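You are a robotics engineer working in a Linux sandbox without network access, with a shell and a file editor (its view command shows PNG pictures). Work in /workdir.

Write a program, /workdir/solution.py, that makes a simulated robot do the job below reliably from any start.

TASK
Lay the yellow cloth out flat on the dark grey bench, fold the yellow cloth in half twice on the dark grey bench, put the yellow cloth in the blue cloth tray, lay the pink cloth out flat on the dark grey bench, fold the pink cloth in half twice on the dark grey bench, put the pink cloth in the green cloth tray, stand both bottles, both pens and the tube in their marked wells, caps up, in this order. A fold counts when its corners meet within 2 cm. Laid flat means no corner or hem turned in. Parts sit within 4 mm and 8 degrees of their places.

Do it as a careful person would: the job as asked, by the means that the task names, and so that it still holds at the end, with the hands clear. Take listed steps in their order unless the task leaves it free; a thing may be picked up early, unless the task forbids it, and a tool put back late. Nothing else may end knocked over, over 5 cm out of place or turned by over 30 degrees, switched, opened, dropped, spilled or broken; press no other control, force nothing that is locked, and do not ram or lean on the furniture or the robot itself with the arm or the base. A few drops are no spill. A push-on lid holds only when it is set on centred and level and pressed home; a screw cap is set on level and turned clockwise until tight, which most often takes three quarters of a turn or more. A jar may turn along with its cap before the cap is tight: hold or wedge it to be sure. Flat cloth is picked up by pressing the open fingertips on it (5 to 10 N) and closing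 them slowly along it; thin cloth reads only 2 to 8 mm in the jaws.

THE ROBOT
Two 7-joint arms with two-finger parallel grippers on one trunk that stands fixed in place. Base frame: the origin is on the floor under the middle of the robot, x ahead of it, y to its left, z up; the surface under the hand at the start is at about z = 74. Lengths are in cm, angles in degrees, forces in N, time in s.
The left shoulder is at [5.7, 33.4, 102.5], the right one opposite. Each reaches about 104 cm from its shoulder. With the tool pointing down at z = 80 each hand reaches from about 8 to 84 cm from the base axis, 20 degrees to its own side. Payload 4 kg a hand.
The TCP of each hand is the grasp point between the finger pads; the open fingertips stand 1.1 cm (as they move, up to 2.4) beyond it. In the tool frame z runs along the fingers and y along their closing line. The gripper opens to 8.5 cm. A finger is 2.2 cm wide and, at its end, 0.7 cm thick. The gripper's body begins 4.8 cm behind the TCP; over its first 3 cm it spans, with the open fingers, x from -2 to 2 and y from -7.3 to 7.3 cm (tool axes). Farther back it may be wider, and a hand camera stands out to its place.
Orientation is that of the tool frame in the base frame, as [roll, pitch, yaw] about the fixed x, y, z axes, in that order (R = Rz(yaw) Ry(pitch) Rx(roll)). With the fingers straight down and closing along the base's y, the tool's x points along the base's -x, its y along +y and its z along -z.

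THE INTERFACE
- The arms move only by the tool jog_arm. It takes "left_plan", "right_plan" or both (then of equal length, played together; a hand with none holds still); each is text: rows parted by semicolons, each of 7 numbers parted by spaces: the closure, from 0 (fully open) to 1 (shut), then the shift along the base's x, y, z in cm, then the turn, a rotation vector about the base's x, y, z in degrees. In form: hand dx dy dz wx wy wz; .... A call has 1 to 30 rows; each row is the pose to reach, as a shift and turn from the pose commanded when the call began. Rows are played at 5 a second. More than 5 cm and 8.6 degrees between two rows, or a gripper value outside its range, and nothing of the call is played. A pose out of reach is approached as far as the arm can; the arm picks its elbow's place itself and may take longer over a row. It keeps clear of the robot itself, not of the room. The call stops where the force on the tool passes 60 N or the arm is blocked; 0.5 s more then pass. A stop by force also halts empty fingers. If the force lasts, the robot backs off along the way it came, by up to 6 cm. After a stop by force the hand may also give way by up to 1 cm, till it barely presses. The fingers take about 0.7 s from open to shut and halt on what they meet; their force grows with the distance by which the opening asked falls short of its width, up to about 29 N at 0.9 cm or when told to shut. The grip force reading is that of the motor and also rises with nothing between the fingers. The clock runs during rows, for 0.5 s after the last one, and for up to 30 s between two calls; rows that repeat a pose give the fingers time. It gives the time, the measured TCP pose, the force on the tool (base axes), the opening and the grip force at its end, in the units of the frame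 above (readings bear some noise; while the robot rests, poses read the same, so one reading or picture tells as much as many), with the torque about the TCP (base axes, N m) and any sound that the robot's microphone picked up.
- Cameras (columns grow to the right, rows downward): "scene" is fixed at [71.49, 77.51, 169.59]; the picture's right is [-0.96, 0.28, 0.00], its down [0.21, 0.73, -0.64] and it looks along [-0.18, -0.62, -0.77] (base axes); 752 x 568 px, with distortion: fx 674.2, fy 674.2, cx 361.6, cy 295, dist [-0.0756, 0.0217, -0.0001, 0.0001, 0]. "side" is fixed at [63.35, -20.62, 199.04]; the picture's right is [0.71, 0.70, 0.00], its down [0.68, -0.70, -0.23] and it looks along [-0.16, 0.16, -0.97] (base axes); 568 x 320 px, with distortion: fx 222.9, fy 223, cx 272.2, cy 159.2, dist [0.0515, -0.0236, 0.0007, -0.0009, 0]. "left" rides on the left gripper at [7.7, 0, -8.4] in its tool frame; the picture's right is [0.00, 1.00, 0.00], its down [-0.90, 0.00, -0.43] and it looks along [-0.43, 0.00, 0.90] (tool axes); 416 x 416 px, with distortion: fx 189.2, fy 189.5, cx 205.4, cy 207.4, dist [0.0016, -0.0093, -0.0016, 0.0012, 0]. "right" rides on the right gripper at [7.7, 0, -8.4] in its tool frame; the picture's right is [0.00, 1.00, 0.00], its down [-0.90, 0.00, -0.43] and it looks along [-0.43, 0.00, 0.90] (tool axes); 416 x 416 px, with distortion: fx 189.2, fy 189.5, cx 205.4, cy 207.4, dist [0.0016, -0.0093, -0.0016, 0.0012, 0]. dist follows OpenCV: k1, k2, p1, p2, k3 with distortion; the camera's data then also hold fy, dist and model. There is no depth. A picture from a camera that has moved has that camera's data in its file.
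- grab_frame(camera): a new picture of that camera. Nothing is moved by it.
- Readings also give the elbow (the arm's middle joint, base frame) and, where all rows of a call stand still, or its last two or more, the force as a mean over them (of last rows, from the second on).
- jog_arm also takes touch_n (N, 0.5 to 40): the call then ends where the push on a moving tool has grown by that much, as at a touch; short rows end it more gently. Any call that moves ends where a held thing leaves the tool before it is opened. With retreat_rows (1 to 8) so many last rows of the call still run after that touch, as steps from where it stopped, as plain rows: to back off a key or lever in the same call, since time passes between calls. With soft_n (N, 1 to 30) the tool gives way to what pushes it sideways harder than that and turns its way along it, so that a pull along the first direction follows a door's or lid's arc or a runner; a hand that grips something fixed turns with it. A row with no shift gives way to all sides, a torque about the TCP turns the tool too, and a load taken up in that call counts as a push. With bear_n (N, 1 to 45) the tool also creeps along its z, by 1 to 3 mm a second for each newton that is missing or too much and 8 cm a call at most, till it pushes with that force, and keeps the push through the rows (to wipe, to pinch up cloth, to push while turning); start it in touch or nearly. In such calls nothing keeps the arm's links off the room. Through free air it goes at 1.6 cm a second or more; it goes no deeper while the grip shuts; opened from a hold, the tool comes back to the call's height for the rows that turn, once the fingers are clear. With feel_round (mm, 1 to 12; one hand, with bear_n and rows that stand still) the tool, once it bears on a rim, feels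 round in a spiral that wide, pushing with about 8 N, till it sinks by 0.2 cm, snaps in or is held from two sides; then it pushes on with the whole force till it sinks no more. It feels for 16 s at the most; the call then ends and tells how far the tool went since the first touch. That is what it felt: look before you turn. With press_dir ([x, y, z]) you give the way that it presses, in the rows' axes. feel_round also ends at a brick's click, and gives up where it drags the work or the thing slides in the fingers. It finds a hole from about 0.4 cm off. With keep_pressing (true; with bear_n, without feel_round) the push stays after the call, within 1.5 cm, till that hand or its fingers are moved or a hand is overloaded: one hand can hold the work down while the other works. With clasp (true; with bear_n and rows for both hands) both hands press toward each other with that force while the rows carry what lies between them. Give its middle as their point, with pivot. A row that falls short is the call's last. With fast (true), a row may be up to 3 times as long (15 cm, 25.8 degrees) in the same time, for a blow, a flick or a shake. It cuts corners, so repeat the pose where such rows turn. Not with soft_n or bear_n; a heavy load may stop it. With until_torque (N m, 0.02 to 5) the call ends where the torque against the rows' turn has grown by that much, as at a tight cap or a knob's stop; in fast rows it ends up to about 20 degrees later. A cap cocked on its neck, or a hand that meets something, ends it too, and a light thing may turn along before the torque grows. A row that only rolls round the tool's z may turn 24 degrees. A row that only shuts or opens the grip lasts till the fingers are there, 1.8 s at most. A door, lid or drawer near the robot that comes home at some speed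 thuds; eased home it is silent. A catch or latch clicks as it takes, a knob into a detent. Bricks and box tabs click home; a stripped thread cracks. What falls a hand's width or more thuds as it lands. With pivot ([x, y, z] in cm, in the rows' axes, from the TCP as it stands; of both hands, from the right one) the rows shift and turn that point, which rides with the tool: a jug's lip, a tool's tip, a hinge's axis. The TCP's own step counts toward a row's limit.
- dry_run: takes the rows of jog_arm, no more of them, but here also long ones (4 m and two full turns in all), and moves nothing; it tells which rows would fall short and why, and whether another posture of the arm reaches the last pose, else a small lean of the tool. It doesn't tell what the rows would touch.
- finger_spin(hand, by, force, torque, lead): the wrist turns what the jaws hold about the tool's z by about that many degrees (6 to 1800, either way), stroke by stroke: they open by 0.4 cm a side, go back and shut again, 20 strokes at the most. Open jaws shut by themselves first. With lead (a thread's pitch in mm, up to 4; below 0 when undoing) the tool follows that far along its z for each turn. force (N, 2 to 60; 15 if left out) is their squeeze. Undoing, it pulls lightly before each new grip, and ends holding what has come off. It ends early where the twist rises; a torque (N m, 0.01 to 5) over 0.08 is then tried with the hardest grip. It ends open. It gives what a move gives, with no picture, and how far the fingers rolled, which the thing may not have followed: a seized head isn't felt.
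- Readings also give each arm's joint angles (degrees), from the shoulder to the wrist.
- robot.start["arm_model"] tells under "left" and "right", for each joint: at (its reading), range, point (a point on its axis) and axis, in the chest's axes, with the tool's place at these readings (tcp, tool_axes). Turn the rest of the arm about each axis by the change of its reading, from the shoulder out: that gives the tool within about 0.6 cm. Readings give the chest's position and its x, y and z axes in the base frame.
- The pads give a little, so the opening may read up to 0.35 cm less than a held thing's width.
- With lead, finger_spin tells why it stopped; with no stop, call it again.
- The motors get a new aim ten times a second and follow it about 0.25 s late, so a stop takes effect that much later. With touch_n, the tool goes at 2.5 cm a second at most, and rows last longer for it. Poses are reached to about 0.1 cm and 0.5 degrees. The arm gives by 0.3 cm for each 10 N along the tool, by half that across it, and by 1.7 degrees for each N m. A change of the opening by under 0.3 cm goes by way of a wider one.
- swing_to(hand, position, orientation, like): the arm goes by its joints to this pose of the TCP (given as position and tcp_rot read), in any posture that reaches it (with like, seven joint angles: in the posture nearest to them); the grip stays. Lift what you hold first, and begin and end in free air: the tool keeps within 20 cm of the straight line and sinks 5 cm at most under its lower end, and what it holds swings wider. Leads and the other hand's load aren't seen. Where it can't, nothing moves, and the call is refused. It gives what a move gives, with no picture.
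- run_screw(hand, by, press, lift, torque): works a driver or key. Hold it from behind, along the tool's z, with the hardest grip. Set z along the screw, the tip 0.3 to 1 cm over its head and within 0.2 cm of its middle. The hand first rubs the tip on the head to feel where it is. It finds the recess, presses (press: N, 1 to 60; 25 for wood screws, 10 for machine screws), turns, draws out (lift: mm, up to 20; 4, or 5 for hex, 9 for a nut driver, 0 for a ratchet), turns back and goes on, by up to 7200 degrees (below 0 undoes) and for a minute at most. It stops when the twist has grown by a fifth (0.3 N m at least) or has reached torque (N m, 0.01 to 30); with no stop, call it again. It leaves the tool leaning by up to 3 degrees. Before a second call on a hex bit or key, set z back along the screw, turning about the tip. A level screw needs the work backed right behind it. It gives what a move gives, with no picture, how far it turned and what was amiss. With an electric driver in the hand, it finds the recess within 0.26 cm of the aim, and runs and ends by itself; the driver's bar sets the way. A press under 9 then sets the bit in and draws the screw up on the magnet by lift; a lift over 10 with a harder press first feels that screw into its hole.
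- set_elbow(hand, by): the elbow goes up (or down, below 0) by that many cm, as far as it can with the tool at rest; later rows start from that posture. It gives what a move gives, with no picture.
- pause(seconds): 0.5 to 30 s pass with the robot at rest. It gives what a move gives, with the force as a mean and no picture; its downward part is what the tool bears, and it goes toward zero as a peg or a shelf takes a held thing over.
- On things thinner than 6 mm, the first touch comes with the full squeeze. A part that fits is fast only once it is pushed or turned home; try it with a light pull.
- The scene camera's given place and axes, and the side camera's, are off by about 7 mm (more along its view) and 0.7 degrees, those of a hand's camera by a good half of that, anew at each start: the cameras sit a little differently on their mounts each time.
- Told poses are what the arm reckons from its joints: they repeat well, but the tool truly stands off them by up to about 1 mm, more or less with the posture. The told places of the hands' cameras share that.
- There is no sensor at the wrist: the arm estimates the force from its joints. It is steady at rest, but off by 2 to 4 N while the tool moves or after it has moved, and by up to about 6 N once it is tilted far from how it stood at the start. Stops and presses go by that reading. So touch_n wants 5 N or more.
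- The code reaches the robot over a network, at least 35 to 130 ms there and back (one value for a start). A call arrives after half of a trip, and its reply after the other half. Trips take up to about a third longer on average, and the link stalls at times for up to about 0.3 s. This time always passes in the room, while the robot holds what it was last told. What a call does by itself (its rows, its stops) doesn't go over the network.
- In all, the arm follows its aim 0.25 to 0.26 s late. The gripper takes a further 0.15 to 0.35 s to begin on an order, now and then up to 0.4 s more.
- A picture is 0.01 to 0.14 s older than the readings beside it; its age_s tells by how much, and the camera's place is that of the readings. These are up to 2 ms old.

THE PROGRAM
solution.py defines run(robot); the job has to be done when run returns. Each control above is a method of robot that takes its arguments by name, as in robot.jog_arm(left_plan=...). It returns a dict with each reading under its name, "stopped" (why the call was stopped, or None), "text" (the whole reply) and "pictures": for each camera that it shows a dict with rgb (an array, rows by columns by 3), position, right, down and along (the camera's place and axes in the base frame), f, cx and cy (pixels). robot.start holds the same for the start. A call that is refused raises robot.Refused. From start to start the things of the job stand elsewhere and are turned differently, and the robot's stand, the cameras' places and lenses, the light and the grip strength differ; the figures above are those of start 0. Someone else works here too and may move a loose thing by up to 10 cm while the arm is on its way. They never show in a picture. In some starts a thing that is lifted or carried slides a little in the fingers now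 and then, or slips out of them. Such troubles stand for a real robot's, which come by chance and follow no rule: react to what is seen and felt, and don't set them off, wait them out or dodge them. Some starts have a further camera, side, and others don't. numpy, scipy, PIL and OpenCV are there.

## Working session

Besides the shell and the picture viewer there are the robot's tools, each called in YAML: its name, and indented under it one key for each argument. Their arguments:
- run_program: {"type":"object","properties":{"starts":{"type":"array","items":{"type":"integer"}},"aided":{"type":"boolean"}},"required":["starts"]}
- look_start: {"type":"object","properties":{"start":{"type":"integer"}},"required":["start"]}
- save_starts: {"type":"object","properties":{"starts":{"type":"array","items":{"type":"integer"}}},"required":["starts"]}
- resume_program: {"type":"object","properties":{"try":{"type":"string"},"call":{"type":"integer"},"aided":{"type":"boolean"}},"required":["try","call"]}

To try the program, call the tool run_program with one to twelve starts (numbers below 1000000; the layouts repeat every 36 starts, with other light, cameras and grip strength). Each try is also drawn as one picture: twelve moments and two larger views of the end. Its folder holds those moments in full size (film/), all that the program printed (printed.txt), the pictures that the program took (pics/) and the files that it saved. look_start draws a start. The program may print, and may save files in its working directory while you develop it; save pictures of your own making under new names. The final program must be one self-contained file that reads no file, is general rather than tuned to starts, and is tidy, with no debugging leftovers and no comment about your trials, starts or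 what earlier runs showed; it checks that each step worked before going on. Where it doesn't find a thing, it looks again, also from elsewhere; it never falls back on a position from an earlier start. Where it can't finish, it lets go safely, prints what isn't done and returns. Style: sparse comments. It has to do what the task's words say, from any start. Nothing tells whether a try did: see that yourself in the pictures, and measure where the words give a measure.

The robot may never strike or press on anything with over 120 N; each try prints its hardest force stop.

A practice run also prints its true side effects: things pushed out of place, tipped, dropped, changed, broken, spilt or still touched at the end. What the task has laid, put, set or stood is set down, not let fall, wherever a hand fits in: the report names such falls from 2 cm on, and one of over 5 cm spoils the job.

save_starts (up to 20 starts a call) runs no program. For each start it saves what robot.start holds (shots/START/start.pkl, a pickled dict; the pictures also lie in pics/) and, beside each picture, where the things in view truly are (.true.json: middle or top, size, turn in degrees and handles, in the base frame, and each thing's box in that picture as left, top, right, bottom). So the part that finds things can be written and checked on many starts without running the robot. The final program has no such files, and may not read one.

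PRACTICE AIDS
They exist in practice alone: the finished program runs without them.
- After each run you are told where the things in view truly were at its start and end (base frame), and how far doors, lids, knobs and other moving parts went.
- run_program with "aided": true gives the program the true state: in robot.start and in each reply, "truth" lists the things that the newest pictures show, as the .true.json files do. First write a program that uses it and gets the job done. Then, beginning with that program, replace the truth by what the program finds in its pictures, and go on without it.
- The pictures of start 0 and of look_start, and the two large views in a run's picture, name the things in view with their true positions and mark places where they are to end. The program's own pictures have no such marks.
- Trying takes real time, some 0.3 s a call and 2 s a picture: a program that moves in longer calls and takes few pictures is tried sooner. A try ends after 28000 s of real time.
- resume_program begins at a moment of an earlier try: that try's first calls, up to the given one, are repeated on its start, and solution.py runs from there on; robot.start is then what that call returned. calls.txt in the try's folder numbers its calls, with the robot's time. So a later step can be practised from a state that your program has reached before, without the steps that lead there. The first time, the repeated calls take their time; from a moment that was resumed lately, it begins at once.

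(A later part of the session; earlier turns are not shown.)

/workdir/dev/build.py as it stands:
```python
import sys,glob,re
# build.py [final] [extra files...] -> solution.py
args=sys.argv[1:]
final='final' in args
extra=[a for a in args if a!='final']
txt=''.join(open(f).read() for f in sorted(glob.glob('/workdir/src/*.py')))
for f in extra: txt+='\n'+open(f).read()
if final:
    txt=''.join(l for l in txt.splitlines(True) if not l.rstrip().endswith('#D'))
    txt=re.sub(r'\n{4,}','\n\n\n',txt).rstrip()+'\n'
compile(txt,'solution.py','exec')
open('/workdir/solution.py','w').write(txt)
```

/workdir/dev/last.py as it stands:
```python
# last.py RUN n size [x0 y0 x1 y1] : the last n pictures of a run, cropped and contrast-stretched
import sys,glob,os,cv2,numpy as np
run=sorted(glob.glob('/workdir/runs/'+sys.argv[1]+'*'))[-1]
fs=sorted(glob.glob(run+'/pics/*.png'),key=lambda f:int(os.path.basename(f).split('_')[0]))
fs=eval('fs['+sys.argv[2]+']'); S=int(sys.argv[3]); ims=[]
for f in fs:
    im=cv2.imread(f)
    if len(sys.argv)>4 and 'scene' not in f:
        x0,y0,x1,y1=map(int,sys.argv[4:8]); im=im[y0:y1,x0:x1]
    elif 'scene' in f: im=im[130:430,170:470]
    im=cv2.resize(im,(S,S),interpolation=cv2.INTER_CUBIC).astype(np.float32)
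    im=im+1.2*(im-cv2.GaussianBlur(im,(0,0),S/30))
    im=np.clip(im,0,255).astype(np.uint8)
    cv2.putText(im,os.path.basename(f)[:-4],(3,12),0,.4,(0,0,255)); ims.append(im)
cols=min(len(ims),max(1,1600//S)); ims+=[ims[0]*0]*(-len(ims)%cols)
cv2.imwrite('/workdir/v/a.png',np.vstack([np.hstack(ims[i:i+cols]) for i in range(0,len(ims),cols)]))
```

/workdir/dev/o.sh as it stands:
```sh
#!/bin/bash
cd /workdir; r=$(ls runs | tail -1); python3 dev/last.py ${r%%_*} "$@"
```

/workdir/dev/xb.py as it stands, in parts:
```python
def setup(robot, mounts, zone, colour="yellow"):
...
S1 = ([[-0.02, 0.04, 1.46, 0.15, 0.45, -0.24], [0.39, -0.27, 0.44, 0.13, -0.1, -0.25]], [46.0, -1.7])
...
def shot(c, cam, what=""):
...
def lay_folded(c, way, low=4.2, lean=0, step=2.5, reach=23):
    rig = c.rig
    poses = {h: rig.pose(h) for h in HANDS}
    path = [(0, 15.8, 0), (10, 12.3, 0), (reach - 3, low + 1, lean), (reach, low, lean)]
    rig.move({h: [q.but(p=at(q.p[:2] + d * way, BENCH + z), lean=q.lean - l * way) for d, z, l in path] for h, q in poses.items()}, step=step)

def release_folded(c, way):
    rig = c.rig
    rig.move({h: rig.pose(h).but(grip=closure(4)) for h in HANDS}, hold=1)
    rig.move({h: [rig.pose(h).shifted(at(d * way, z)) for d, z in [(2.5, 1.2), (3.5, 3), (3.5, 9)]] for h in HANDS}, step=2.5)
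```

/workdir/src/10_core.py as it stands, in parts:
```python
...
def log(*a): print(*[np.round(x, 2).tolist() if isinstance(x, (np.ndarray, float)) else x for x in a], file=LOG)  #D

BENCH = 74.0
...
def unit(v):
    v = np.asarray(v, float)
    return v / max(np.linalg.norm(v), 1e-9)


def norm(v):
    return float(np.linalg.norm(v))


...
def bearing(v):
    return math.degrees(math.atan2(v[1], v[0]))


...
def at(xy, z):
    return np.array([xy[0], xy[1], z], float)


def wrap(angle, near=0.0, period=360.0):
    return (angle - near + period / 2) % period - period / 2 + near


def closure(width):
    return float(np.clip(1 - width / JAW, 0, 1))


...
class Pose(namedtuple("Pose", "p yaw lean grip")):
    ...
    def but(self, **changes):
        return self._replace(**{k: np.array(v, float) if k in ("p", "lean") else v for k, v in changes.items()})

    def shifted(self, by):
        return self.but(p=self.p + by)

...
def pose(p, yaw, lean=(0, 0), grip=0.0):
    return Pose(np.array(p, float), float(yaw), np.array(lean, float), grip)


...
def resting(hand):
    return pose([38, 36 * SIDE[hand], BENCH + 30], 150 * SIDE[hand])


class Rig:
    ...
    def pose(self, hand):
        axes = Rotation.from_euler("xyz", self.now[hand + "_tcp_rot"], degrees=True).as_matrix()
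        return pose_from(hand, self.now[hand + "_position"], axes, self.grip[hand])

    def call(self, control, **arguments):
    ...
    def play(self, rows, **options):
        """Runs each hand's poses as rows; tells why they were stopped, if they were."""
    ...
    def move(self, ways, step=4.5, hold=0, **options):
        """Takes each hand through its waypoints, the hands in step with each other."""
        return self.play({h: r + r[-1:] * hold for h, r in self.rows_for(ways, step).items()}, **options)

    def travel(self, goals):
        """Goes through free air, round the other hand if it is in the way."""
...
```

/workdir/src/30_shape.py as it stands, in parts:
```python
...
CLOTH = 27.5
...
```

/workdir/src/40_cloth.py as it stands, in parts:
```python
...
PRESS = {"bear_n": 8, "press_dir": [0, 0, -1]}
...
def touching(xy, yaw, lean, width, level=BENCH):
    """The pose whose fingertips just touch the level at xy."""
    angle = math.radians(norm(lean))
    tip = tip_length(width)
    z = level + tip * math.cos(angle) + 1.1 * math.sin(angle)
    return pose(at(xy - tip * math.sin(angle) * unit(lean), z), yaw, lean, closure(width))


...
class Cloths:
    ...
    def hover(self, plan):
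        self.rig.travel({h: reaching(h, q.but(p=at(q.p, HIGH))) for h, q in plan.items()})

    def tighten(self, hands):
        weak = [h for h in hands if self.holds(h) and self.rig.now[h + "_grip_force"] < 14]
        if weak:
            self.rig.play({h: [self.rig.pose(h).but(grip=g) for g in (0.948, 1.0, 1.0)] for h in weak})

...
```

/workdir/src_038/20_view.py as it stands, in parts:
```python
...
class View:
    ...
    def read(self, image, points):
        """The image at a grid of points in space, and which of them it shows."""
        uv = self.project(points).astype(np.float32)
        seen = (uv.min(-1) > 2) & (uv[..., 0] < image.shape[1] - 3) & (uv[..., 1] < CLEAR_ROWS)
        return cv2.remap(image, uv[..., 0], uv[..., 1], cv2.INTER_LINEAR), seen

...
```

```bash
cd /workdir; cat > dev/curl.py <<'E'
import glob,re,ast,numpy as np,sys
rows=[]
for d in sorted(glob.glob('/workdir/runs/03[5-9]_*')+glob.glob('/workdir/runs/04[3-9]_*')):
    try: L=open(d+'/log.txt').read().splitlines()
    except: continue
    n={}
    for l in L:
        if l.startswith('SEEN') and 'TRUE' in l and ' at ' in l:
            col=l.split()[1]; n[col]=n.get(col,0)+1
            t=l[l.index('TRUE'):].split()
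            try: o=float(t[1])
            except: continue
            c=np.array(ast.literal_eval(l[l.rindex(' at ')+4:]))
            if o>=0.93:
                a,b=c[1]-c[0],c[2]-c[1]
                face='CCW' if a[0]*b[1]-a[1]*b[0]>0 else 'CW '
                s=np.linalg.norm(c-np.roll(c,-1,0),axis=1)
                dg=[np.linalg.norm(c[0]-c[2]),np.linalg.norm(c[1]-c[3])]
                print(d.split('/')[-1][:3],d.split('start')[1].rjust(2),col[0],str(n[col]).rjust(2),face,'%.2f'%o,'z',' '.join('%.1f'%z for z in c[:,2]-74.1),'s',' '.join('%.1f'%v for v in s),'d %.1f %.1f'%tuple(dg))
E
python3 dev/curl.py | wc -l; python3 dev/curl.py
```

```text
66
036 14 y  4 CCW 0.94 z 0.0 0.4 0.7 0.0 s 25.8 27.2 25.3 27.0 d 38.1 36.4
036 14 y  6 CCW 0.97 z 0.0 0.5 0.0 0.0 s 26.9 27.6 25.8 25.3 d 38.7 35.9
036 23 y  4 CW  0.93 z 0.3 0.0 0.0 0.0 s 27.6 26.9 25.9 25.0 d 38.0 36.5
036 29 y  7 CCW 0.95 z 0.0 0.3 0.0 0.1 s 26.8 26.2 27.1 27.0 d 37.7 38.0
036  4 y  6 CCW 0.94 z 0.0 0.5 0.0 0.1 s 27.0 27.8 23.7 27.3 d 37.6 37.2
038  1 y  5 CW  1.00 z 0.0 0.0 0.0 0.0 s 26.8 27.5 27.7 26.9 d 38.7 38.3
038  1 y  6 CW  1.00 z 0.0 0.0 0.0 0.0 s 27.3 27.6 27.9 27.2 d 38.8 39.0
038 11 y  5 CCW 0.98 z 0.0 0.0 0.0 0.0 s 23.5 25.1 26.2 24.0 d 38.7 30.7
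038 14 y  3 CCW 1.00 z 0.0 0.3 0.5 0.0 s 27.1 27.3 27.3 27.2 d 38.7 38.3
038 14 y  5 CCW 0.97 z 0.0 0.4 0.0 0.0 s 26.6 26.9 27.2 27.1 d 38.2 38.1
038 16 y  3 CW  1.00 z 0.3 0.0 0.2 0.0 s 27.0 27.4 27.4 27.0 d 39.3 37.6
038 16 y  4 CW  1.00 z 0.2 0.0 0.0 0.0 s 27.5 26.8 27.2 27.5 d 38.8 38.3
038 23 y  7 CCW 0.98 z 0.5 0.1 0.0 0.0 s 27.0 27.3 26.9 27.2 d 38.8 37.8
038 23 y  8 CCW 0.94 z 0.4 0.1 0.0 0.0 s 27.4 27.7 23.9 26.8 d 38.9 35.8
038 30 y  5 CCW 0.99 z 0.0 0.3 0.0 1.2 s 27.1 26.8 26.3 26.3 d 39.2 36.0
038 30 y  6 CCW 0.98 z 0.0 0.6 0.0 1.2 s 27.1 26.8 26.2 26.4 d 39.1 36.2
038  4 y  8 CCW 0.95 z 0.0 0.0 0.4 0.0 s 26.9 24.8 27.4 27.2 d 38.4 36.7
038  5 y  5 CCW 0.94 z 0.0 1.0 0.0 0.0 s 26.3 23.8 25.8 26.3 d 36.1 36.2
039 37 y  3 CCW 1.00 z 0.0 0.9 0.0 0.2 s 26.8 26.9 27.1 26.9 d 38.6 37.6
039 37 y  5 CCW 0.97 z 0.0 0.6 0.0 0.2 s 27.3 27.5 26.5 26.5 d 38.8 37.4
039 37 y  6 CCW 0.99 z 0.0 0.6 0.0 0.2 s 27.6 27.1 27.3 27.3 d 39.0 38.3
039 37 y 13 CCW 0.98 z 0.0 1.3 0.0 0.0 s 25.9 25.8 27.2 27.4 d 38.3 36.7
039 37 y 14 CCW 1.00 z 0.0 1.2 0.0 0.1 s 26.2 26.7 27.6 27.6 d 39.0 37.4
039 37 y 15 CCW 1.00 z 0.0 1.2 0.0 0.0 s 26.4 26.8 27.5 27.3 d 39.0 37.3
039 37 y 16 CCW 0.96 z 0.0 1.2 0.0 0.0 s 26.5 26.4 27.1 23.2 d 38.5 34.4
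039 37 y 17 CCW 1.00 z 0.0 0.9 0.0 0.4 s 25.8 26.1 27.1 27.1 d 38.4 36.6
039 37 p  8 CW  0.98 z 0.0 0.0 0.0 0.1 s 24.3 25.4 26.7 27.3 d 38.6 34.5
039 37 p  9 CW  0.98 z 0.0 0.0 0.0 0.2 s 27.1 26.9 27.1 26.9 d 38.7 37.7
039 37 p 10 CW  0.93 z 0.0 0.0 0.0 0.2 s 25.7 25.7 25.1 27.4 d 37.6 35.9
039 37 p 11 CW  0.99 z 0.0 0.0 0.0 0.2 s 27.3 26.7 27.1 27.5 d 38.7 38.1
039 39 y  3 CCW 1.00 z 0.0 0.5 0.0 0.2 s 27.2 27.1 27.1 26.7 d 38.6 37.9
039 39 y  9 CCW 0.96 z 0.3 1.3 0.2 0.3 s 26.8 27.1 27.4 25.2 d 37.6 37.6
039 39 y 10 CCW 0.98 z 0.1 1.6 0.0 0.2 s 26.9 26.5 26.5 27.4 d 38.6 37.1
039 39 y 11 CCW 0.98 z 0.0 1.6 0.0 0.4 s 27.0 26.8 27.4 26.7 d 38.9 37.3
039 39 y 12 CCW 1.00 z 0.0 1.6 0.0 0.4 s 27.1 26.9 27.0 27.7 d 39.1 37.7
039 39 y 13 CCW 0.97 z 0.0 0.7 0.0 0.4 s 27.4 26.3 27.3 27.6 d 39.3 37.6
039 39 p  8 CW  0.99 z 0.0 0.0 0.3 0.0 s 27.3 27.1 26.6 27.2 d 38.1 38.4
039 40 y  4 CCW 0.93 z 0.3 0.3 0.7 0.1 s 24.5 26.2 27.2 26.5 d 37.2 36.6
039 40 y  7 CCW 1.00 z 0.2 0.8 0.3 0.3 s 26.8 27.0 27.6 27.7 d 38.8 38.3
039 40 y 17 CW  0.98 z 0.0 0.0 0.0 0.0 s 23.5 25.2 26.8 27.3 d 38.0 34.5
039 40 y 18 CW  0.98 z 0.0 0.0 0.0 0.0 s 24.7 24.5 27.1 27.4 d 38.5 34.7
039 40 y 19 CW  0.98 z 0.0 0.0 0.0 0.0 s 25.4 24.8 27.1 27.1 d 39.0 34.7
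039 40 y 20 CW  0.97 z 0.0 0.0 0.0 0.0 s 24.9 25.0 27.2 26.7 d 38.5 34.7
039 40 y 21 CW  0.98 z 0.0 0.0 0.0 0.0 s 24.4 25.3 26.8 27.3 d 37.9 35.4
039 40 y 22 CW  0.98 z 0.0 0.0 0.0 0.0 s 24.8 25.0 27.0 27.3 d 37.7 35.8
039 41 y  4 CCW 0.99 z 0.0 0.5 0.0 0.0 s 27.4 27.6 27.2 27.2 d 39.1 38.3
039 41 y 15 CCW 0.99 z 0.0 0.5 0.0 0.0 s 26.5 26.5 27.3 27.5 d 38.1 38.2
039 44 y  7 CCW 0.95 z 0.1 0.4 0.0 0.0 s 26.2 26.3 27.0 26.9 d 38.4 36.9
039 44 y  8 CCW 0.95 z 0.4 0.0 0.1 0.0 s 25.9 26.7 26.9 26.2 d 37.5 37.3
039 44 y  9 CCW 0.95 z 0.3 0.0 0.1 0.4 s 27.5 26.7 26.4 25.9 d 38.6 36.7
039 44 y 14 CCW 0.98 z 0.4 0.1 0.0 0.5 s 27.5 27.2 26.9 27.0 d 38.2 38.6
039 50 y  7 CCW 0.99 z 0.0 0.0 0.1 0.1 s 24.8 22.6 27.3 27.5 d 38.7 33.0
039 50 y  9 CCW 0.94 z 0.0 0.4 0.2 0.0 s 27.2 27.5 20.1 23.7 d 39.4 28.7
039 50 y 10 CCW 0.98 z 0.0 0.2 0.3 0.0 s 27.1 27.0 25.2 25.1 d 38.9 34.7
039 52 y  4 CCW 0.98 z 0.0 0.4 0.0 0.0 s 26.7 26.8 25.6 25.0 d 38.1 35.4
039 52 y  5 CCW 0.97 z 0.0 0.5 0.0 0.0 s 27.0 26.8 25.4 25.5 d 38.8 35.1
039 52 y 10 CCW 0.98 z 0.3 0.0 0.4 0.0 s 26.3 27.1 25.5 25.1 d 38.1 35.4
039 52 y 11 CCW 0.94 z 0.2 0.0 0.0 0.0 s 24.3 24.2 25.6 25.1 d 38.5 31.3
039 56 y  4 CCW 1.00 z 0.0 0.3 0.1 0.1 s 27.6 27.7 27.3 27.5 d 39.2 38.6
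039 56 y 16 CCW 0.99 z 0.3 1.0 0.3 0.0 s 26.9 26.6 27.3 26.8 d 38.8 37.3
039 56 y 18 CCW 0.99 z 0.1 1.0 0.0 0.0 s 27.1 26.8 26.8 27.3 d 38.8 37.6
039 66 y  9 CW  0.96 z 0.0 0.0 0.5 0.9 s 25.4 25.6 25.5 27.1 d 38.6 34.7
039 66 y 10 CW  0.98 z 0.0 0.0 0.0 0.7 s 25.5 25.4 26.4 27.0 d 38.2 35.4
039 66 y 13 CW  0.98 z 0.0 0.0 0.0 0.0 s 25.7 24.4 27.3 27.1 d 38.5 35.2
039 66 y 14 CW  0.97 z 0.4 0.0 0.0 0.0 s 25.9 25.5 27.5 25.8 d 38.7 35.3
039 66 y 15 CW  0.99 z 0.3 0.0 0.0 0.0 s 25.8 25.6 27.4 27.3 d 39.2 35.8
```

```bash
cd /workdir; grep -nE "^(SEEN|mount|zone|ROUND|LAY)" runs/038_start30/log.txt | cut -c1-220; grep -B1 "^SEEN" runs/038_start30/log.txt | grep "^#" | cut -c1-60; grep -c . runs/038_start30/calls.txt; head -5 runs/038_start30/calls.txt; grep -c "dry" runs/038_start30/calls.txt; for s in 39 37 52 40; do echo $s; grep -B1 "^SEEN" runs/039_start$s/log.txt | grep "^#" | cut -d' ' -f1,4 | tr '\n' ' '; echo; done
```

```text
10:mount [0.3, 0.01, -0.07, -0.26, -0.11, -0.01] marks 145 median gap 0.03
11:mount [0.02, 0.19, -0.73, -0.33, -0.16, -0.03] marks 130 median gap 0.06
18:zone [46.0, -6.5]
22:SEEN pink area 220 [17.3, 9.6, 22.8, 14.8] dent 3.2 whole  TRUE 0.31 79.3 [7.3, 10.9, 10.1, 6.9] at [[54.1, -15.2, 74.1], [60.9, -12.6, 74.1], [69.5, -19.3, 74.1], [60.9, -14.0, 74.6]]
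34:SEEN yellow area 231 [13.0, 18.4, 16.5, 16.3] dent 1.97 whole  TRUE 0.32 80.3 [8.7, 15.3, 11.1, 13.4] at [[40.7, 9.8, 74.1], [44.0, 1.8, 74.6], [58.8, 5.6, 74.1], [53.0, 15.0, 74.7]]
35:ROUND heap_grips [([44.6, 11.2], False), ([57.2, 1.6], False)]
45:LAY whole False way 1.0 span 15.88 taut 20.73 variant (2.5, 13, 7)
52:SEEN yellow area 303 [25.6, 10.4, 27.5, 13.4] dent 3.2 whole  TRUE 0.41 78.9 [3.8, 26.6, 13.6, 14.1] at [[52.3, 7.3, 74.1], [48.7, 6.1, 74.1], [50.9, -20.4, 74.1], [51.2, -6.8, 74.1]]
53:ROUND heap_grips [([55.0, 4.4], False), ([57.0, -14.8], False)]
60:LAY whole False way 1.0 span 19.32 taut 21.36 variant (2.5, 13, 7)
67:SEEN yellow area 296 [29.9, 15.7, 29.9, 15.7] dent 8.1 whole  TRUE 0.39 79.0 [14.9, 21.1, 11.7, 19.5] at [[57.1, 8.8, 75.6], [46.0, -1.1, 74.4], [52.3, -21.2, 74.1], [50.8, -9.6, 74.1]]
68:ROUND heap_grips [([58.4, 1.4], False), ([56.4, -18.0], False)]
75:LAY whole False way 1.0 span 19.54 taut 20.81 variant (2.5, 13, 7)
82:SEEN yellow area 351 [25.0, 10.6, 30.3, 16.7] dent 2.45 whole  TRUE 0.46 76.9 [15.0, 25.9, 14.3, 20.5] at [[58.4, 11.2, 74.1], [45.8, 3.0, 74.7], [53.8, -21.6, 74.1], [50.5, -7.7, 74.1]]
83:ROUND hem_grips [([49.9, 2.6], True), ([56.8, -18.7], True)]
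91:LAY whole True way -1.0 span 22.29 taut 23.68 variant (2.5, 13, 7)
100:SEEN yellow area 737 [27.1, 26.8, 26.7, 27.3] dent 0.87 whole FLAT TRUE 0.99 75.3 [27.1, 26.8, 26.3, 26.3] at [[60.9, 8.1, 74.1], [33.8, 6.9, 74.4], [33.5, -19.9, 74.1], [59.7, -18.1, 75.3]]
101:ROUND hem_grips [([37.6, 5.0], True), ([37.3, -18.3], True)]
108:LAY whole True way -1.0 span 22.99 taut 23.75 variant (2.5, 0, 7)
119:SEEN yellow area 735 [26.6, 27.1, 27.3, 26.6] dent 0.99 whole FLAT TRUE 0.98 75.3 [27.1, 26.8, 26.2, 26.4] at [[59.7, 9.2, 74.1], [32.7, 7.5, 74.7], [33.0, -19.3, 74.1], [59.1, -17.2, 75.3]]
132:SEEN yellow area 402 [29.2, 12.8, 27.4, 15.6] dent 1.81 whole  TRUE 0.54 75.8 [5.0, 27.4, 4.6, 25.2] at [[45.8, 10.5, 74.1], [41.3, 8.4, 74.5], [44.0, -18.9, 74.1], [45.8, -14.7, 74.1]]
145:SEEN yellow area 219 [16.1, 15.9, 14.5, 15.7] dent 4.2 whole  TRUE 0.3 77.0 [6.3, 1.4, 4.5, 5.8] at [[47.1, 2.6, 74.1], [41.8, -0.8, 74.5], [40.8, -1.7, 74.1], [45.1, -2.8, 75.1]]
157:SEEN yellow area 206 [14.6, 15.3, 17.4, 10.6] dent 2.02 whole  TRUE 0.3 76.9 [5.2, 2.7, 3.2, 5.0] at [[52.8, -25.4, 74.5], [48.1, -27.4, 75.5], [45.6, -28.2, 74.8], [48.8, -28.3, 74.9]]
#12 grab 1s t=19.8 right  
#23 grab 1s t=59.8 right  
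#38 grab 1s t=97.5 right  
#50 grab 1s t=130.1 right  
#62 grab 1s t=162.2 right  
#77 grab 1s t=201.3 right  
#93 grab 1s t=233.9 right  
#104 grab 1s t=255.3 right  
#115 grab 1s t=286.0 right  
#126 grab 1s t=310.3 right  
126
1 2.3 s jog_arm
2 2.4 s grab_frame
3 2.4 s grab_frame
4 5.8 s jog_arm
5 5.8 s grab_frame
0
39
#24 t=39.3 #38 t=91.7 #41 t=94.3 #56 t=134.3 #73 t=172.1 #88 t=198.2 #106 t=238.2 #127 t=294.9 #142 t=337.0 #157 t=367.0 #174 t=408.0 #191 t=440.4 #208 t=483.5 #226 t=531.4 #243 t=566.4 #258 t=596.6 #273 t=624.3 #290 t=655.5 #293 t=658.5 #304 t=691.1 #319 t=732.0 #334 t=780.2 #349 t=811.9 #366 t=845.2 #381 t=867.6 #396 t=897.9 #417 t=949.7 
37
#12 t=19.2 #23 t=49.8 #26 t=51.7 #41 t=94.5 #59 t=145.3 #76 t=182.5 #93 t=220.1 #111 t=266.0 #127 t=299.8 #142 t=331.6 #159 t=376.8 #174 t=420.2 #192 t=460.6 #210 t=501.1 #227 t=543.3 #244 t=580.7 #261 t=617.7 #278 t=654.8 #295 t=697.7 #310 t=722.0 #325 t=754.6 #342 t=784.7 #345 t=788.5 #348 t=790.7 #366 t=849.0 #379 t=874.4 #392 t=900.7 #407 t=931.6 #424 t=972.8 #441 t=1006.6 #458 t=1044.6 #475 t=1076.6 
52
#12 t=20.3 #23 t=54.1 #26 t=56.3 #41 t=102.0 #56 t=134.5 #73 t=173.9 #90 t=208.6 #107 t=248.7 #124 t=293.5 #141 t=339.5 #158 t=377.0 #175 t=413.9 #193 t=464.4 #211 t=502.6 #226 t=550.4 #239 t=576.2 #256 t=624.4 #271 t=664.4 #286 t=701.2 
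40
#12 t=19.8 #23 t=59.3 #26 t=62.0 #40 t=100.4 #53 t=133.2 #71 t=171.5 #88 t=208.3 #102 t=249.4 #119 t=288.0 #134 t=319.9 #148 t=358.8 #163 t=399.9 #175 t=436.7 #190 t=488.7 #205 t=530.0 #220 t=565.7 #237 t=601.9 #259 t=658.0 #276 t=701.0 #293 t=743.6 #310 t=779.7 #327 t=813.8 #344 t=857.8 #362 t=905.8 #379 t=941.1 #392 t=967.1 #410 t=1006.4 
```

```bash
cd /workdir
cat >> dev/xb.py <<'E'

S30 = ([[0.3, 0.01, -0.07, -0.26, -0.11, -0.01], [0.02, 0.19, -0.73, -0.33, -0.16, -0.03]], [46.0, -6.5])
E
cat > dev/x5.py <<'E'
def run(robot):
    rig, c = setup(robot, *S30)
    k = shot(c, "right", "start")
    out = unit((k[3] - k[1])[:2])
    hinge = k[3][:2] + 0.55 * out
    yaw = wrap(bearing(out) + 180, -146)
    h = "right"
    rig.travel({"left": resting("left")})
    def peek(what):
        rig.move({h: rig.pose(h).but(p=at(rig.pose(h).p, BENCH + 7))})
        rig.move({h: pose(at(hinge - 1.0 * out, BENCH + 4.5), yaw + 90)}, hold=2)
        shot(c, h, what)
    rig.travel({h: pose(at(hinge, BENCH + 9), yaw + 90)})
    peek("before")
    for force, secs in ((0, 0), (8, 2), (30, 8)):
        rig.move({h: pose(at(hinge - 2.5 * out, BENCH + 7), yaw + 90, grip=1.0)}, hold=2)
        rig.move({h: [pose(at(hinge - d * out, BENCH + z), yaw + 90, grip=1.0) for d, z in ((2.5, 3.05), (-0.5, 3.05))]}, step=0.7)
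        if force:
            rig.play({h: [rig.pose(h)] * 8}, bear_n=force, press_dir=[0, 0, -1])
            rig.play({h: [rig.pose(h)] * int(min(30, 5 * secs))}, bear_n=force, press_dir=[0, 0, -1])
        shot(c, h, "under finger %d" % force)
        peek("after %d" % force)
    rig.call("pause", seconds=10)
    shot(c, h, "later")
E
python3 dev/build.py dev/xb.py dev/x5.py
```

```text
(no output)
```

resume_program:
  try: "runs/038_start30"
  call: 77
  aided: true

```text
start 30: the program ran to its end; ended at 250 s after 30 calls; force stops 0; side effects: none; picture: runs/043_start30/film.png
truly, at the start (base frame, cm): yellow cloth middle [49.6, 6.7, 75.8], its own corners [[40.7, 9.8, 74.1], [44.0, 1.8, 74.6], [58.8, 5.6, 74.1], [53.0, 15.0, 74.7]], 32% lying open; dark grey bench top [53.8, -3.0, 74.0], turned -90.0 degrees; blue cloth tray top [54.3, -34.5, 74.4], turned -90.0 degrees; pink cloth middle [62.5, -10.6, 75.6], its own corners [[54.1, -15.2, 74.1], [60.9, -12.6, 74.1], [69.5, -19.3, 74.1], [60.9, -14.0, 74.6]], 31% lying open; green cloth tray top [31.8, -34.5, 74.4], turned -90.0 degrees; kit block middle [61.5, 25.7, 75.5], turned 133.0 degrees; alcohol bottle middle [44.2, 42.6, 78.7], turned 176.0 degrees; cleaner bottle middle [32.6, 15.5, 78.7], turned 98.0 degrees; swab tube middle [41.0, 26.2, 78.1], turned -32.0 degrees; flux pen middle [34.0, 25.6, 74.8], turned 2.0 degrees; oil pen middle [27.6, 33.7, 74.8], turned 18.0 degrees; blue cloth tray middle [54.3, -34.5, 75.2], turned -90.0 degrees; green cloth tray middle [31.8, -34.5, 75.2], turned -90.0 degrees; tissue box middle [83.3, -27.0, 76.7], turned -91.0 degrees
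truly, at the end (base frame, cm): yellow cloth middle [47.2, -6.0, 74.2], its own corners [[60.9, 8.1, 74.1], [33.8, 6.9, 74.4], [33.5, -20.0, 74.1], [60.3, -18.7, 75.2]], 99% lying open; dark grey bench top [53.8, -3.0, 74.0], turned -90.0 degrees; blue cloth tray top [54.3, -34.5, 74.4], turned -90.0 degrees; pink cloth middle [81.0, -5.0, 75.9], its own corners [[74.8, -5.1, 74.1], [83.0, 9.7, 74.1], [74.7, -7.1, 74.1], [79.2, -17.5, 74.1]], 34% lying open; green cloth tray top [31.8, -34.5, 74.4], turned -90.0 degrees; kit block middle [61.5, 25.7, 75.5], turned 133.0 degrees; alcohol bottle middle [44.2, 42.6, 78.7], turned 176.0 degrees; cleaner bottle middle [32.6, 15.5, 78.7], turned 98.0 degrees; swab tube middle [41.0, 26.2, 78.1], turned -32.0 degrees; flux pen middle [34.0, 25.6, 74.8], turned 2.0 degrees; oil pen middle [27.6, 33.7, 74.8], turned 18.0 degrees; blue cloth tray middle [54.3, -34.5, 75.2], turned -90.0 degrees; tissue box middle [83.3, -27.0, 76.7], turned -91.0 degrees; green cloth tray middle [31.8, -34.5, 75.2], turned -90.0 degrees; finger cot box middle [83.8, -42.0, 77.5], turned -90.0 degrees; black plug middle [45.4, 56.3, 74.6], turned -90.0 degrees
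start w 8.53/0 8.53/0 top 75.3 60.9,8.1,74.1 33.8,6.9,74.4 33.5,-19.9,74.1 59.7,-18.1,75.3 [27.1, 26.8, 26.3, 26.2]
before w 8.53/0 8.53/0 top 75.3 60.9,8.1,74.1 33.8,6.9,74.4 33.5,-19.9,74.1 59.7,-18.1,75.3 [27.1, 26.8, 26.3, 26.2]
under finger 0 w 8.53/0 0.00/16 top 74.8 60.9,8.1,74.1 33.8,6.9,74.4 33.5,-19.9,74.1 60.6,-19.1,74.5 [27.1, 26.8, 27.1, 27.2]
after 0 w 8.53/0 8.53/0 top 75.4 60.9,8.1,74.1 33.8,6.9,74.4 33.5,-19.9,74.1 60.1,-18.5,75.4 [27.1, 26.8, 26.6, 26.6]
under finger 8 w 8.53/0 0.00/23 top 74.8 60.9,8.1,74.1 33.8,6.9,74.4 33.5,-19.9,74.1 60.8,-19.0,74.0 [27.1, 26.8, 27.3, 27.1]
after 8 w 8.53/0 8.53/1 top 75.3 60.9,8.1,74.1 33.8,6.9,74.4 33.5,-19.9,74.1 60.3,-18.7,75.3 [27.1, 26.8, 26.8, 26.8]
under finger 30 w 8.53/0 0.00/18 top 74.8 60.9,8.1,74.1 33.8,6.8,74.4 33.5,-20.0,74.1 61.1,-19.0,74.0 [27.1, 26.8, 27.6, 27.1]
after 30 w 8.53/0 7.75/0 top 75.2 60.9,8.1,74.1 33.8,6.9,74.4 33.5,-20.0,74.1 60.3,-18.7,75.2 [27.1, 26.9, 26.8, 26.8]
later w 8.53/0 8.48/0 top 75.2 60.9,8.1,74.1 33.8,6.9,74.4 33.5,-20.0,74.1 60.3,-18.7,75.2 [27.1, 26.9, 26.8, 26.8]
```

```bash
cd /workdir; dev/o.sh ":" 400 100 130 310 340; ls runs/043_start30/pics | grep png
```

```text
098_right.png
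099_right.png
105_right.png
108_right.png
111_right.png
117_right.png
120_right.png
126_right.png
129_right.png
132_right.png
```

View /workdir/v/a.png

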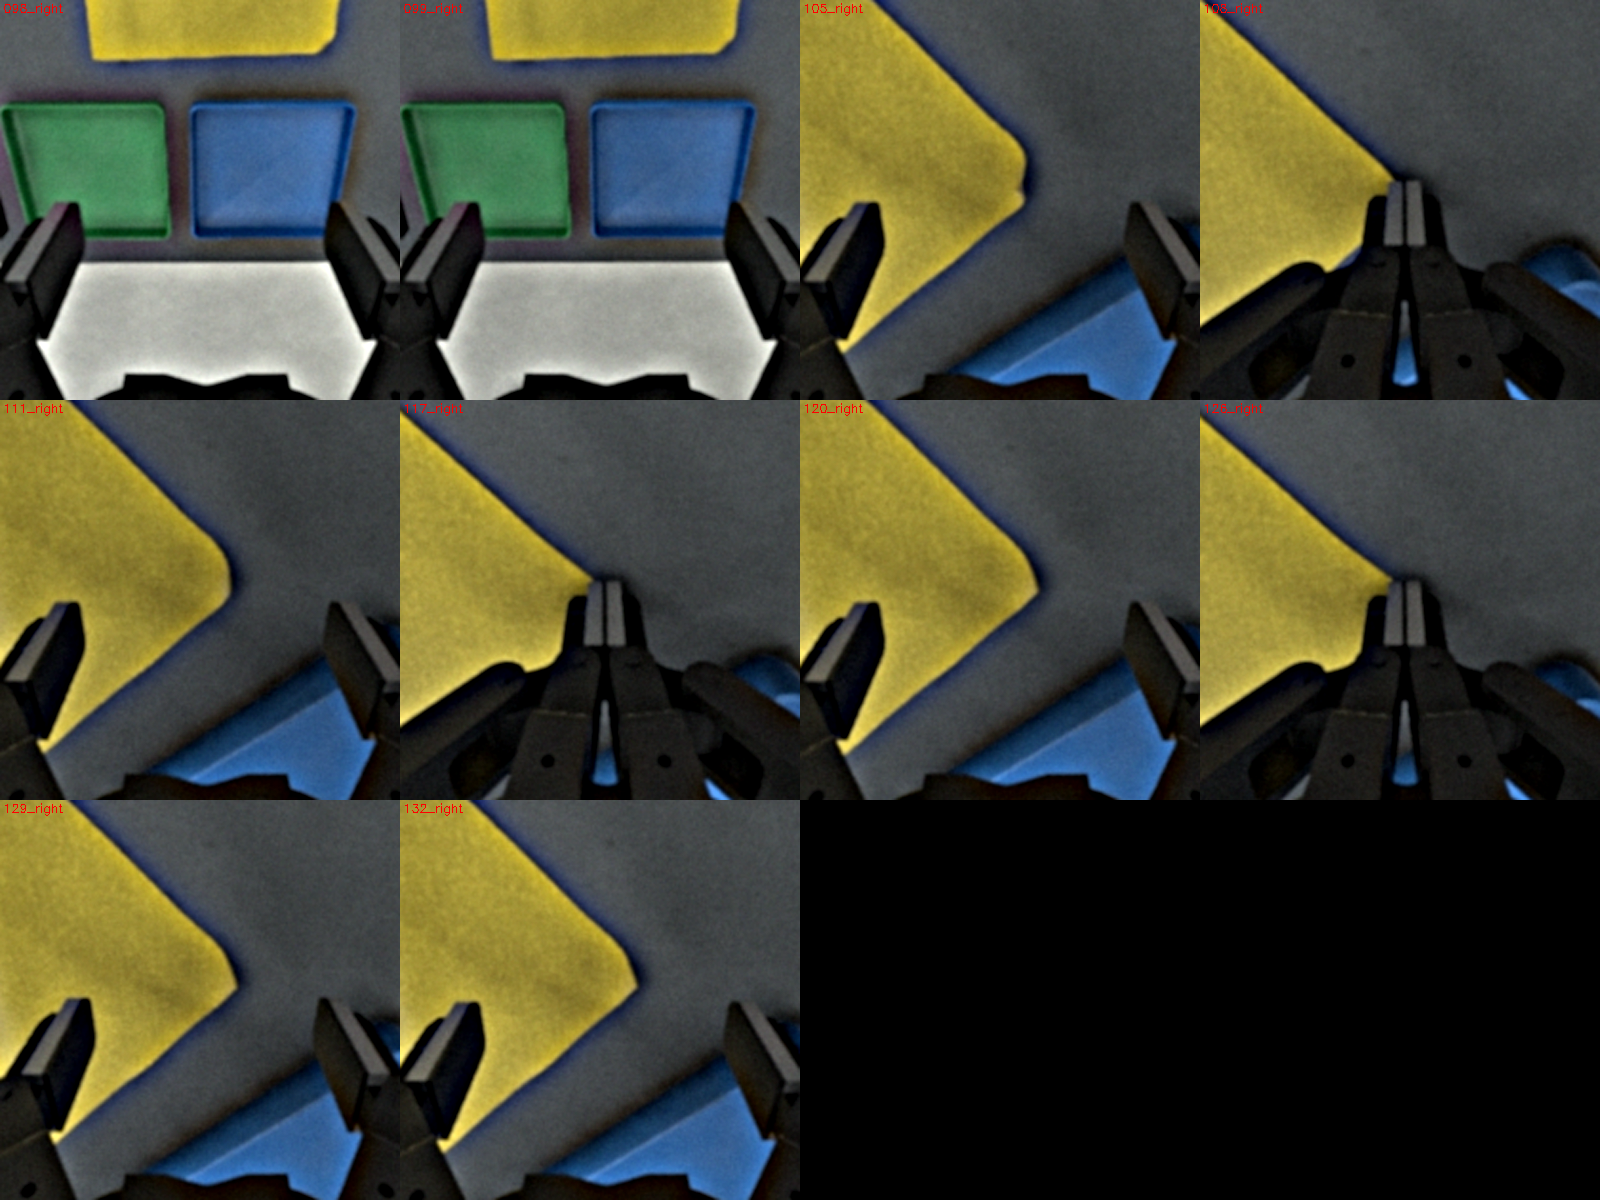

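```bash
cd /workdir
for d in runs/039_start{37,39,40,41,56}; do echo $d; awk '/^FOLD False/{f=1} f{print} /^(ROUND|DONE|FOLD True)/{f=0}' $d/log.txt | grep -E "^(SPY|SEEN|STOWED|FOLD)|bear_n" | cut -c1-215 | awk '/bear_n/{n++; if(n%2==1) next} {print}' | sed -e "s/{'bear_n.*//" -e 's/SEEN.*TRUE/SEEN/' | head -24; done
```

```text
runs/039_start37
FOLD False 0 variant 1 [([53.1, 0.3, 76.0], 180, [0.0, -0.0]), ([42.1, 0.4, 76.3], 0, [16.0, -0.0])]
#133 jog_ 48s t=318.6 l 53.2 0.2 76.6 y179 l1,-0 F0,-2,8 w0.41/26 r 42.3 0.4 76.8 y-0 l17,-0 F-0,-0,8 w0.41/26  
SPY hanging 91.4 [[39.8, 11.0, 78.5], [42.0, 11.2, 77.0], [42.2, 12.7, 76.7], [40.1, 13.4, 79.4]]
SPY laid 78.1 [[39.9, -2.7, 74.1], [42.3, -0.7, 74.2], [42.2, 0.1, 74.3], [40.4, -2.2, 74.5]]
SEEN 0.27 77.3 [3.1, 0.8, 2.9, 0.9] at [[39.9, -2.7, 74.1], [42.3, -0.7, 74.2], [42.3, 0.1, 74.3], [40.4, -2.1, 74.5]]
SEEN 0.34 80.2 [19.1, 6.6, 15.3, 6.3] at [[43.9, -0.3, 74.1], [61.4, 7.4, 74.2], [55.4, 4.6, 74.7], [44.9, -6.5, 74.1]]
FOLD False 0 variant 0 [([53.1, 0.6, 76.0], 180, [0.0, -0.0]), ([42.1, 0.7, 76.3], 0, [16.0, -0.0])]
#316 jog_ 39s t=743.4 l 53.1 0.5 76.6 y180 l0,-0 F-2,-1,8 w0.31/25 r 42.2 0.8 76.7 y-0 l16,-0 F0,3,8 w1.25/24  
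SPY hanging 91.2 [[44.8, 11.2, 76.3], [44.8, 12.5, 78.1], [41.9, 13.5, 77.6], [43.0, 10.1, 78.7]]
SPY laid 77.9 [[45.3, 0.4, 74.1], [45.8, -0.2, 74.3], [41.8, 0.6, 74.1], [42.5, -2.3, 74.1]]
SEEN 0.28 76.9 [0.7, 4.0, 3.1, 4.0] at [[45.3, 0.5, 74.1], [45.7, -0.1, 74.3], [41.8, 0.7, 74.1], [42.5, -2.3, 74.1]]
#333 jog_ 12s t=771.9 r 48.6 -9.9 76.7 y-183 l0,0 F-0,-1,8 w1.20/22  
SPY hanging 86.5 [[55.2, -8.2, 74.1], [55.7, -9.0, 74.3], [53.8, -15.6, 75.8], [53.1, -11.7, 74.1]]
SPY laid 78.8 [[58.1, -17.0, 78.8], [59.3, -18.9, 78.0], [52.6, -23.0, 74.5], [54.7, -19.2, 77.5]]
SEEN 0.28 78.7 [2.3, 8.3, 4.7, 4.5] at [[57.9, -18.1, 78.7], [59.2, -19.6, 77.5], [52.8, -24.0, 74.5], [54.6, -20.1, 76.4]]
SEEN 0.28 78.7 [2.3, 8.3, 4.7, 4.5] at [[57.9, -18.1, 78.7], [59.2, -19.6, 77.5], [52.8, -24.0, 74.5], [54.6, -20.1, 76.4]]
runs/039_start39
FOLD False 180 variant 2 [([42.6, -4.2, 76.2], -2, [8.0, -0.0]), ([53.6, -4.5, 76.2], -182, [-8.0, 0.0])]
#264 jog_ 26s t=611.0 l 42.8 -4.3 76.7 y-2 l8,-0 F0,-1,9 w0.37/30 r 53.7 -4.3 76.7 y-182 l-8,1 F-3,1,8 w0.28/30  
SPY hanging 91.4 [[46.7, 5.9, 75.6], [41.4, 7.9, 79.4], [42.6, 4.6, 77.6], [42.5, 5.3, 78.5]]
SPY laid 78.3 [[46.9, -4.0, 74.4], [41.7, -7.4, 75.2], [43.4, -7.1, 74.2], [43.2, -7.5, 74.4]]
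SEEN 0.29 77.1 [6.3, 2.0, 0.4, 5.0] at [[46.9, -4.0, 74.4], [41.7, -7.4, 75.2], [43.4, -7.1, 74.2], [43.2, -7.4, 74.4]]
#281 jog_ 20s t=642.3 r 48.5 -16.7 76.8 y-187 l1,0 F-1,-2,7 w0.43/30  
SPY hanging 88.2 [[64.3, -16.5, 75.4], [62.1, -14.5, 80.7], [61.8, -18.2, 74.1], [61.4, -18.6, 78.1]]
SPY laid 79.8 [[64.9, -27.0, 75.0], [61.0, -31.3, 76.0], [63.5, -25.1, 75.0], [61.8, -30.2, 74.7]]
SEEN 0.26 78.2 [6.6, 6.5, 4.9, 4.9] at [[64.3, -26.9, 75.1], [60.2, -32.0, 75.7], [63.0, -26.2, 75.1], [61.4, -30.8, 75.0]]
STOWED [69.0, -34.7] [67.73, -34.17]
FOLD False 180 variant 1 [([42.7, -5.1, 76.2], -2, [8.0, -0.0]), ([53.6, -5.5, 76.2], -182, [-8.0, 0.0])]
#386 jog_ 5s t=876.9 l 42.7 -5.2 76.2 y-2 l8,-0 F1,2,6 w6.08/2 r 53.7 -5.4 76.2 y-182 l-8,0 F-3,-1,6 w6.08/1  
SPY hanging 91.0 [[41.9, 7.5, 77.1], [42.4, 7.3, 76.7], [43.5, 6.3, 76.8], [41.3, 4.5, 78.8]]
SPY laid 77.9 [[41.7, -4.9, 74.3], [42.0, -4.8, 74.1], [42.9, -5.9, 74.1], [40.4, -9.3, 74.1]]
SEEN 0.28 76.5 [0.3, 1.6, 4.1, 4.5] at [[41.7, -5.0, 74.3], [41.9, -4.8, 74.1], [42.9, -6.0, 74.1], [40.4, -9.3, 74.1]]
#410 jog_ 5s t=934.4 r 47.9 -12.3 76.3 y-95 l-0,0 F-0,-1,8 w6.08/1  
SEEN 0.2 79.0 [1.8, 1.8, 9.9, 9.0] at [[42.7, -9.2, 74.1], [44.3, -8.3, 74.1], [45.9, -9.1, 74.1], [41.9, -18.2, 74.1]]
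runs/039_start40
runs/039_start41
FOLD False 180 variant 2 [([42.4, -3.5, 76.2], 0, [8.0, -0.0]), ([53.3, -3.5, 76.2], -180, [-8.0, 0.0])]
#99 jog_ 40s t=235.7 l 42.4 -3.7 76.8 y-0 l8,-0 F-2,1,8 w1.31/26 r 53.5 -3.5 76.7 y-180 l-8,-0 F1,2,8 w0.40/29  
SPY hanging 91.5 [[42.8, 7.8, 77.0], [41.9, 4.7, 79.0], [46.9, 3.2, 74.8], [46.7, 5.4, 74.3]]
SPY laid 78.1 [[42.2, -3.5, 74.1], [42.0, -6.8, 74.1], [51.3, -3.3, 74.1], [47.1, -1.3, 75.1]]
SEEN 0.31 76.8 [3.4, 10.0, 4.8, 5.2] at [[42.3, -3.4, 74.1], [42.0, -6.8, 74.1], [51.3, -3.2, 74.1], [47.0, -1.3, 75.1]]
SEEN 0.27 80.6 [8.5, 12.7, 8.7, 13.9] at [[37.7, -7.6, 74.1], [45.6, -10.7, 74.1], [58.2, -9.5, 74.3], [51.2, -4.4, 74.2]]
FOLD False 180 variant 1 [([42.6, -4.6, 76.2], 1, [8.0, 0.0]), ([53.6, -4.5, 76.2], -179, [-8.0, -0.0])]
#272 jog_ 31s t=666.6 l 42.8 -4.8 76.9 y1 l8,-1 F-1,-2,8 w0.47/20 r 53.6 -4.4 76.7 y-179 l-8,0 F-2,0,8 w0.32/25  
SPY hanging 91.2 [[40.1, 5.6, 78.7], [43.5, 7.6, 75.1], [40.0, 7.0, 79.3], [39.8, 5.8, 79.1]]
SPY laid 77.7 [[39.7, -6.6, 74.1], [42.9, -2.9, 74.1], [39.5, -6.1, 74.2], [39.3, -8.1, 74.2]]
SEEN 0.28 76.3 [4.8, 4.7, 2.0, 1.7] at [[39.7, -6.5, 74.1], [42.9, -2.9, 74.1], [39.5, -6.1, 74.2], [39.3, -8.1, 74.2]]
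#289 jog_ 17s t=697.1 r 47.4 -14.7 77.0 y-175 l0,0 F-2,2,10 w0.76/19  
SPY hanging 87.3 [[53.3, -19.5, 77.4], [55.8, -17.1, 74.9], [52.1, -18.4, 78.9], [53.2, -18.2, 74.1]]
SPY laid 78.3 [[54.2, -30.0, 74.7], [57.1, -26.8, 74.7], [52.8, -29.8, 74.9], [55.1, -26.2, 75.2]]
SEEN 0.26 78.4 [4.4, 5.4, 4.7, 4.0] at [[53.7, -29.9, 74.5], [57.2, -27.2, 74.7], [52.8, -30.3, 75.3], [55.3, -26.3, 75.2]]
STOWED [59.3, -34.6] [59.73, -34.17]
runs/039_start56
FOLD False 0 variant 0 [([54.2, 0.1, 76.0], 178, [-0.0, 0.0]), ([43.2, 0.4, 76.3], -2, [16.0, -0.0])]
#325 jog_ 12s t=803.5 l 54.4 0.0 76.7 y178 l1,-0 F2,1,9 w0.79/29 r 43.4 0.6 76.8 y-1 l17,0 F3,2,6 w1.13/31  
SPY hanging 91.0 [[45.9, 12.4, 74.6], [42.9, 13.2, 78.5], [42.8, 9.1, 77.1], [46.9, 9.1, 75.9]]
SPY laid 78.0 [[46.2, 1.9, 74.1], [42.9, -1.2, 75.3], [42.2, -1.8, 74.1], [47.6, -0.6, 74.1]]
SEEN 0.29 77.0 [4.6, 1.7, 5.5, 2.9] at [[45.3, 1.9, 74.1], [42.5, -1.5, 75.5], [41.8, -2.2, 74.1], [47.0, -0.4, 74.1]]
#342 jog_ 31s t=837.0 r 49.1 -10.8 76.8 y-179 l0,0 F1,-0,8 w0.55/33  
SPY hanging 87.6 [[63.8, -12.7, 74.5], [63.0, -11.8, 78.6], [61.2, -14.3, 77.4], [65.2, -15.2, 75.0]]
SPY laid 79.2 [[63.3, -23.1, 74.7], [63.1, -26.3, 76.4], [60.7, -24.7, 74.5], [63.6, -23.1, 74.5]]
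SEEN 0.26 78.2 [3.5, 3.1, 3.5, 0.3] at [[63.7, -21.6, 74.6], [63.1, -24.6, 76.2], [60.8, -23.4, 74.5], [63.9, -21.8, 74.5]]
STOWED [69.1, -29.6] [68.3, -28.54]
```

```bash
cd /workdir; cat > dev/x5.py <<'E'
def run(robot):
    rig, c = setup(robot, *S1)
    k = shot(c, "right", "start")
    y = k[:, 1].mean()
    W, UNPIN, UP = 7.2, VAR_UNPIN, VAR_UP
    plan = {"left": touching(np.array([45.0, y]), 0, (8, 0), W), "right": touching(np.array([55.3, y]), -180, (-8, 0), W)}
    c.hover(plan)
    rig.move({h: [q.shifted([0, 0, 4]), q.shifted([0, 0, 0.9])] for h, q in plan.items()})
    rig.play({h: [rig.pose(h)] * 6 for h in plan}, **PRESS)
    rig.play({h: [rig.pose(h).but(grip=g) for g in [*np.linspace(closure(W), closure(UNPIN), 9)[1:], closure(UNPIN)]] for h in plan}, **PRESS)
    shot(c, "left", "arch")
    rig.move({h: rig.pose(h).shifted([0, 0, UP]) for h in plan}, step=0.5)
    shot(c, "left", "unpinned")
    rig.play({h: [rig.pose(h).but(grip=g) for g in [*np.linspace(closure(UNPIN), 0.985, 4)[1:], 0.948, 1.0]] for h in plan})
    c.tighten(plan)
    shot(c, "left", "shut")
    way = np.array([0, -1.0])
    rig.move({h: [rig.pose(h).shifted([0, 0, 12.5]), rig.pose(h).shifted([0, 16, 15])] for h in plan}, step=3, hold=3)
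    shot(c, "scene", "hang")
    lay_folded(c, way, low=3.6, lean=0)
    shot(c, "left", "laid")
    release_folded(c, way)
    shot(c, "left", "free")
E
cp dev/x5.py dev/x5t.py; sed -e 's/VAR_UNPIN/2.2/; s/VAR_UP/0.6/' dev/x5t.py > dev/x5.py; python3 dev/build.py dev/xb.py dev/x5.py
```

```text
(no output)
```

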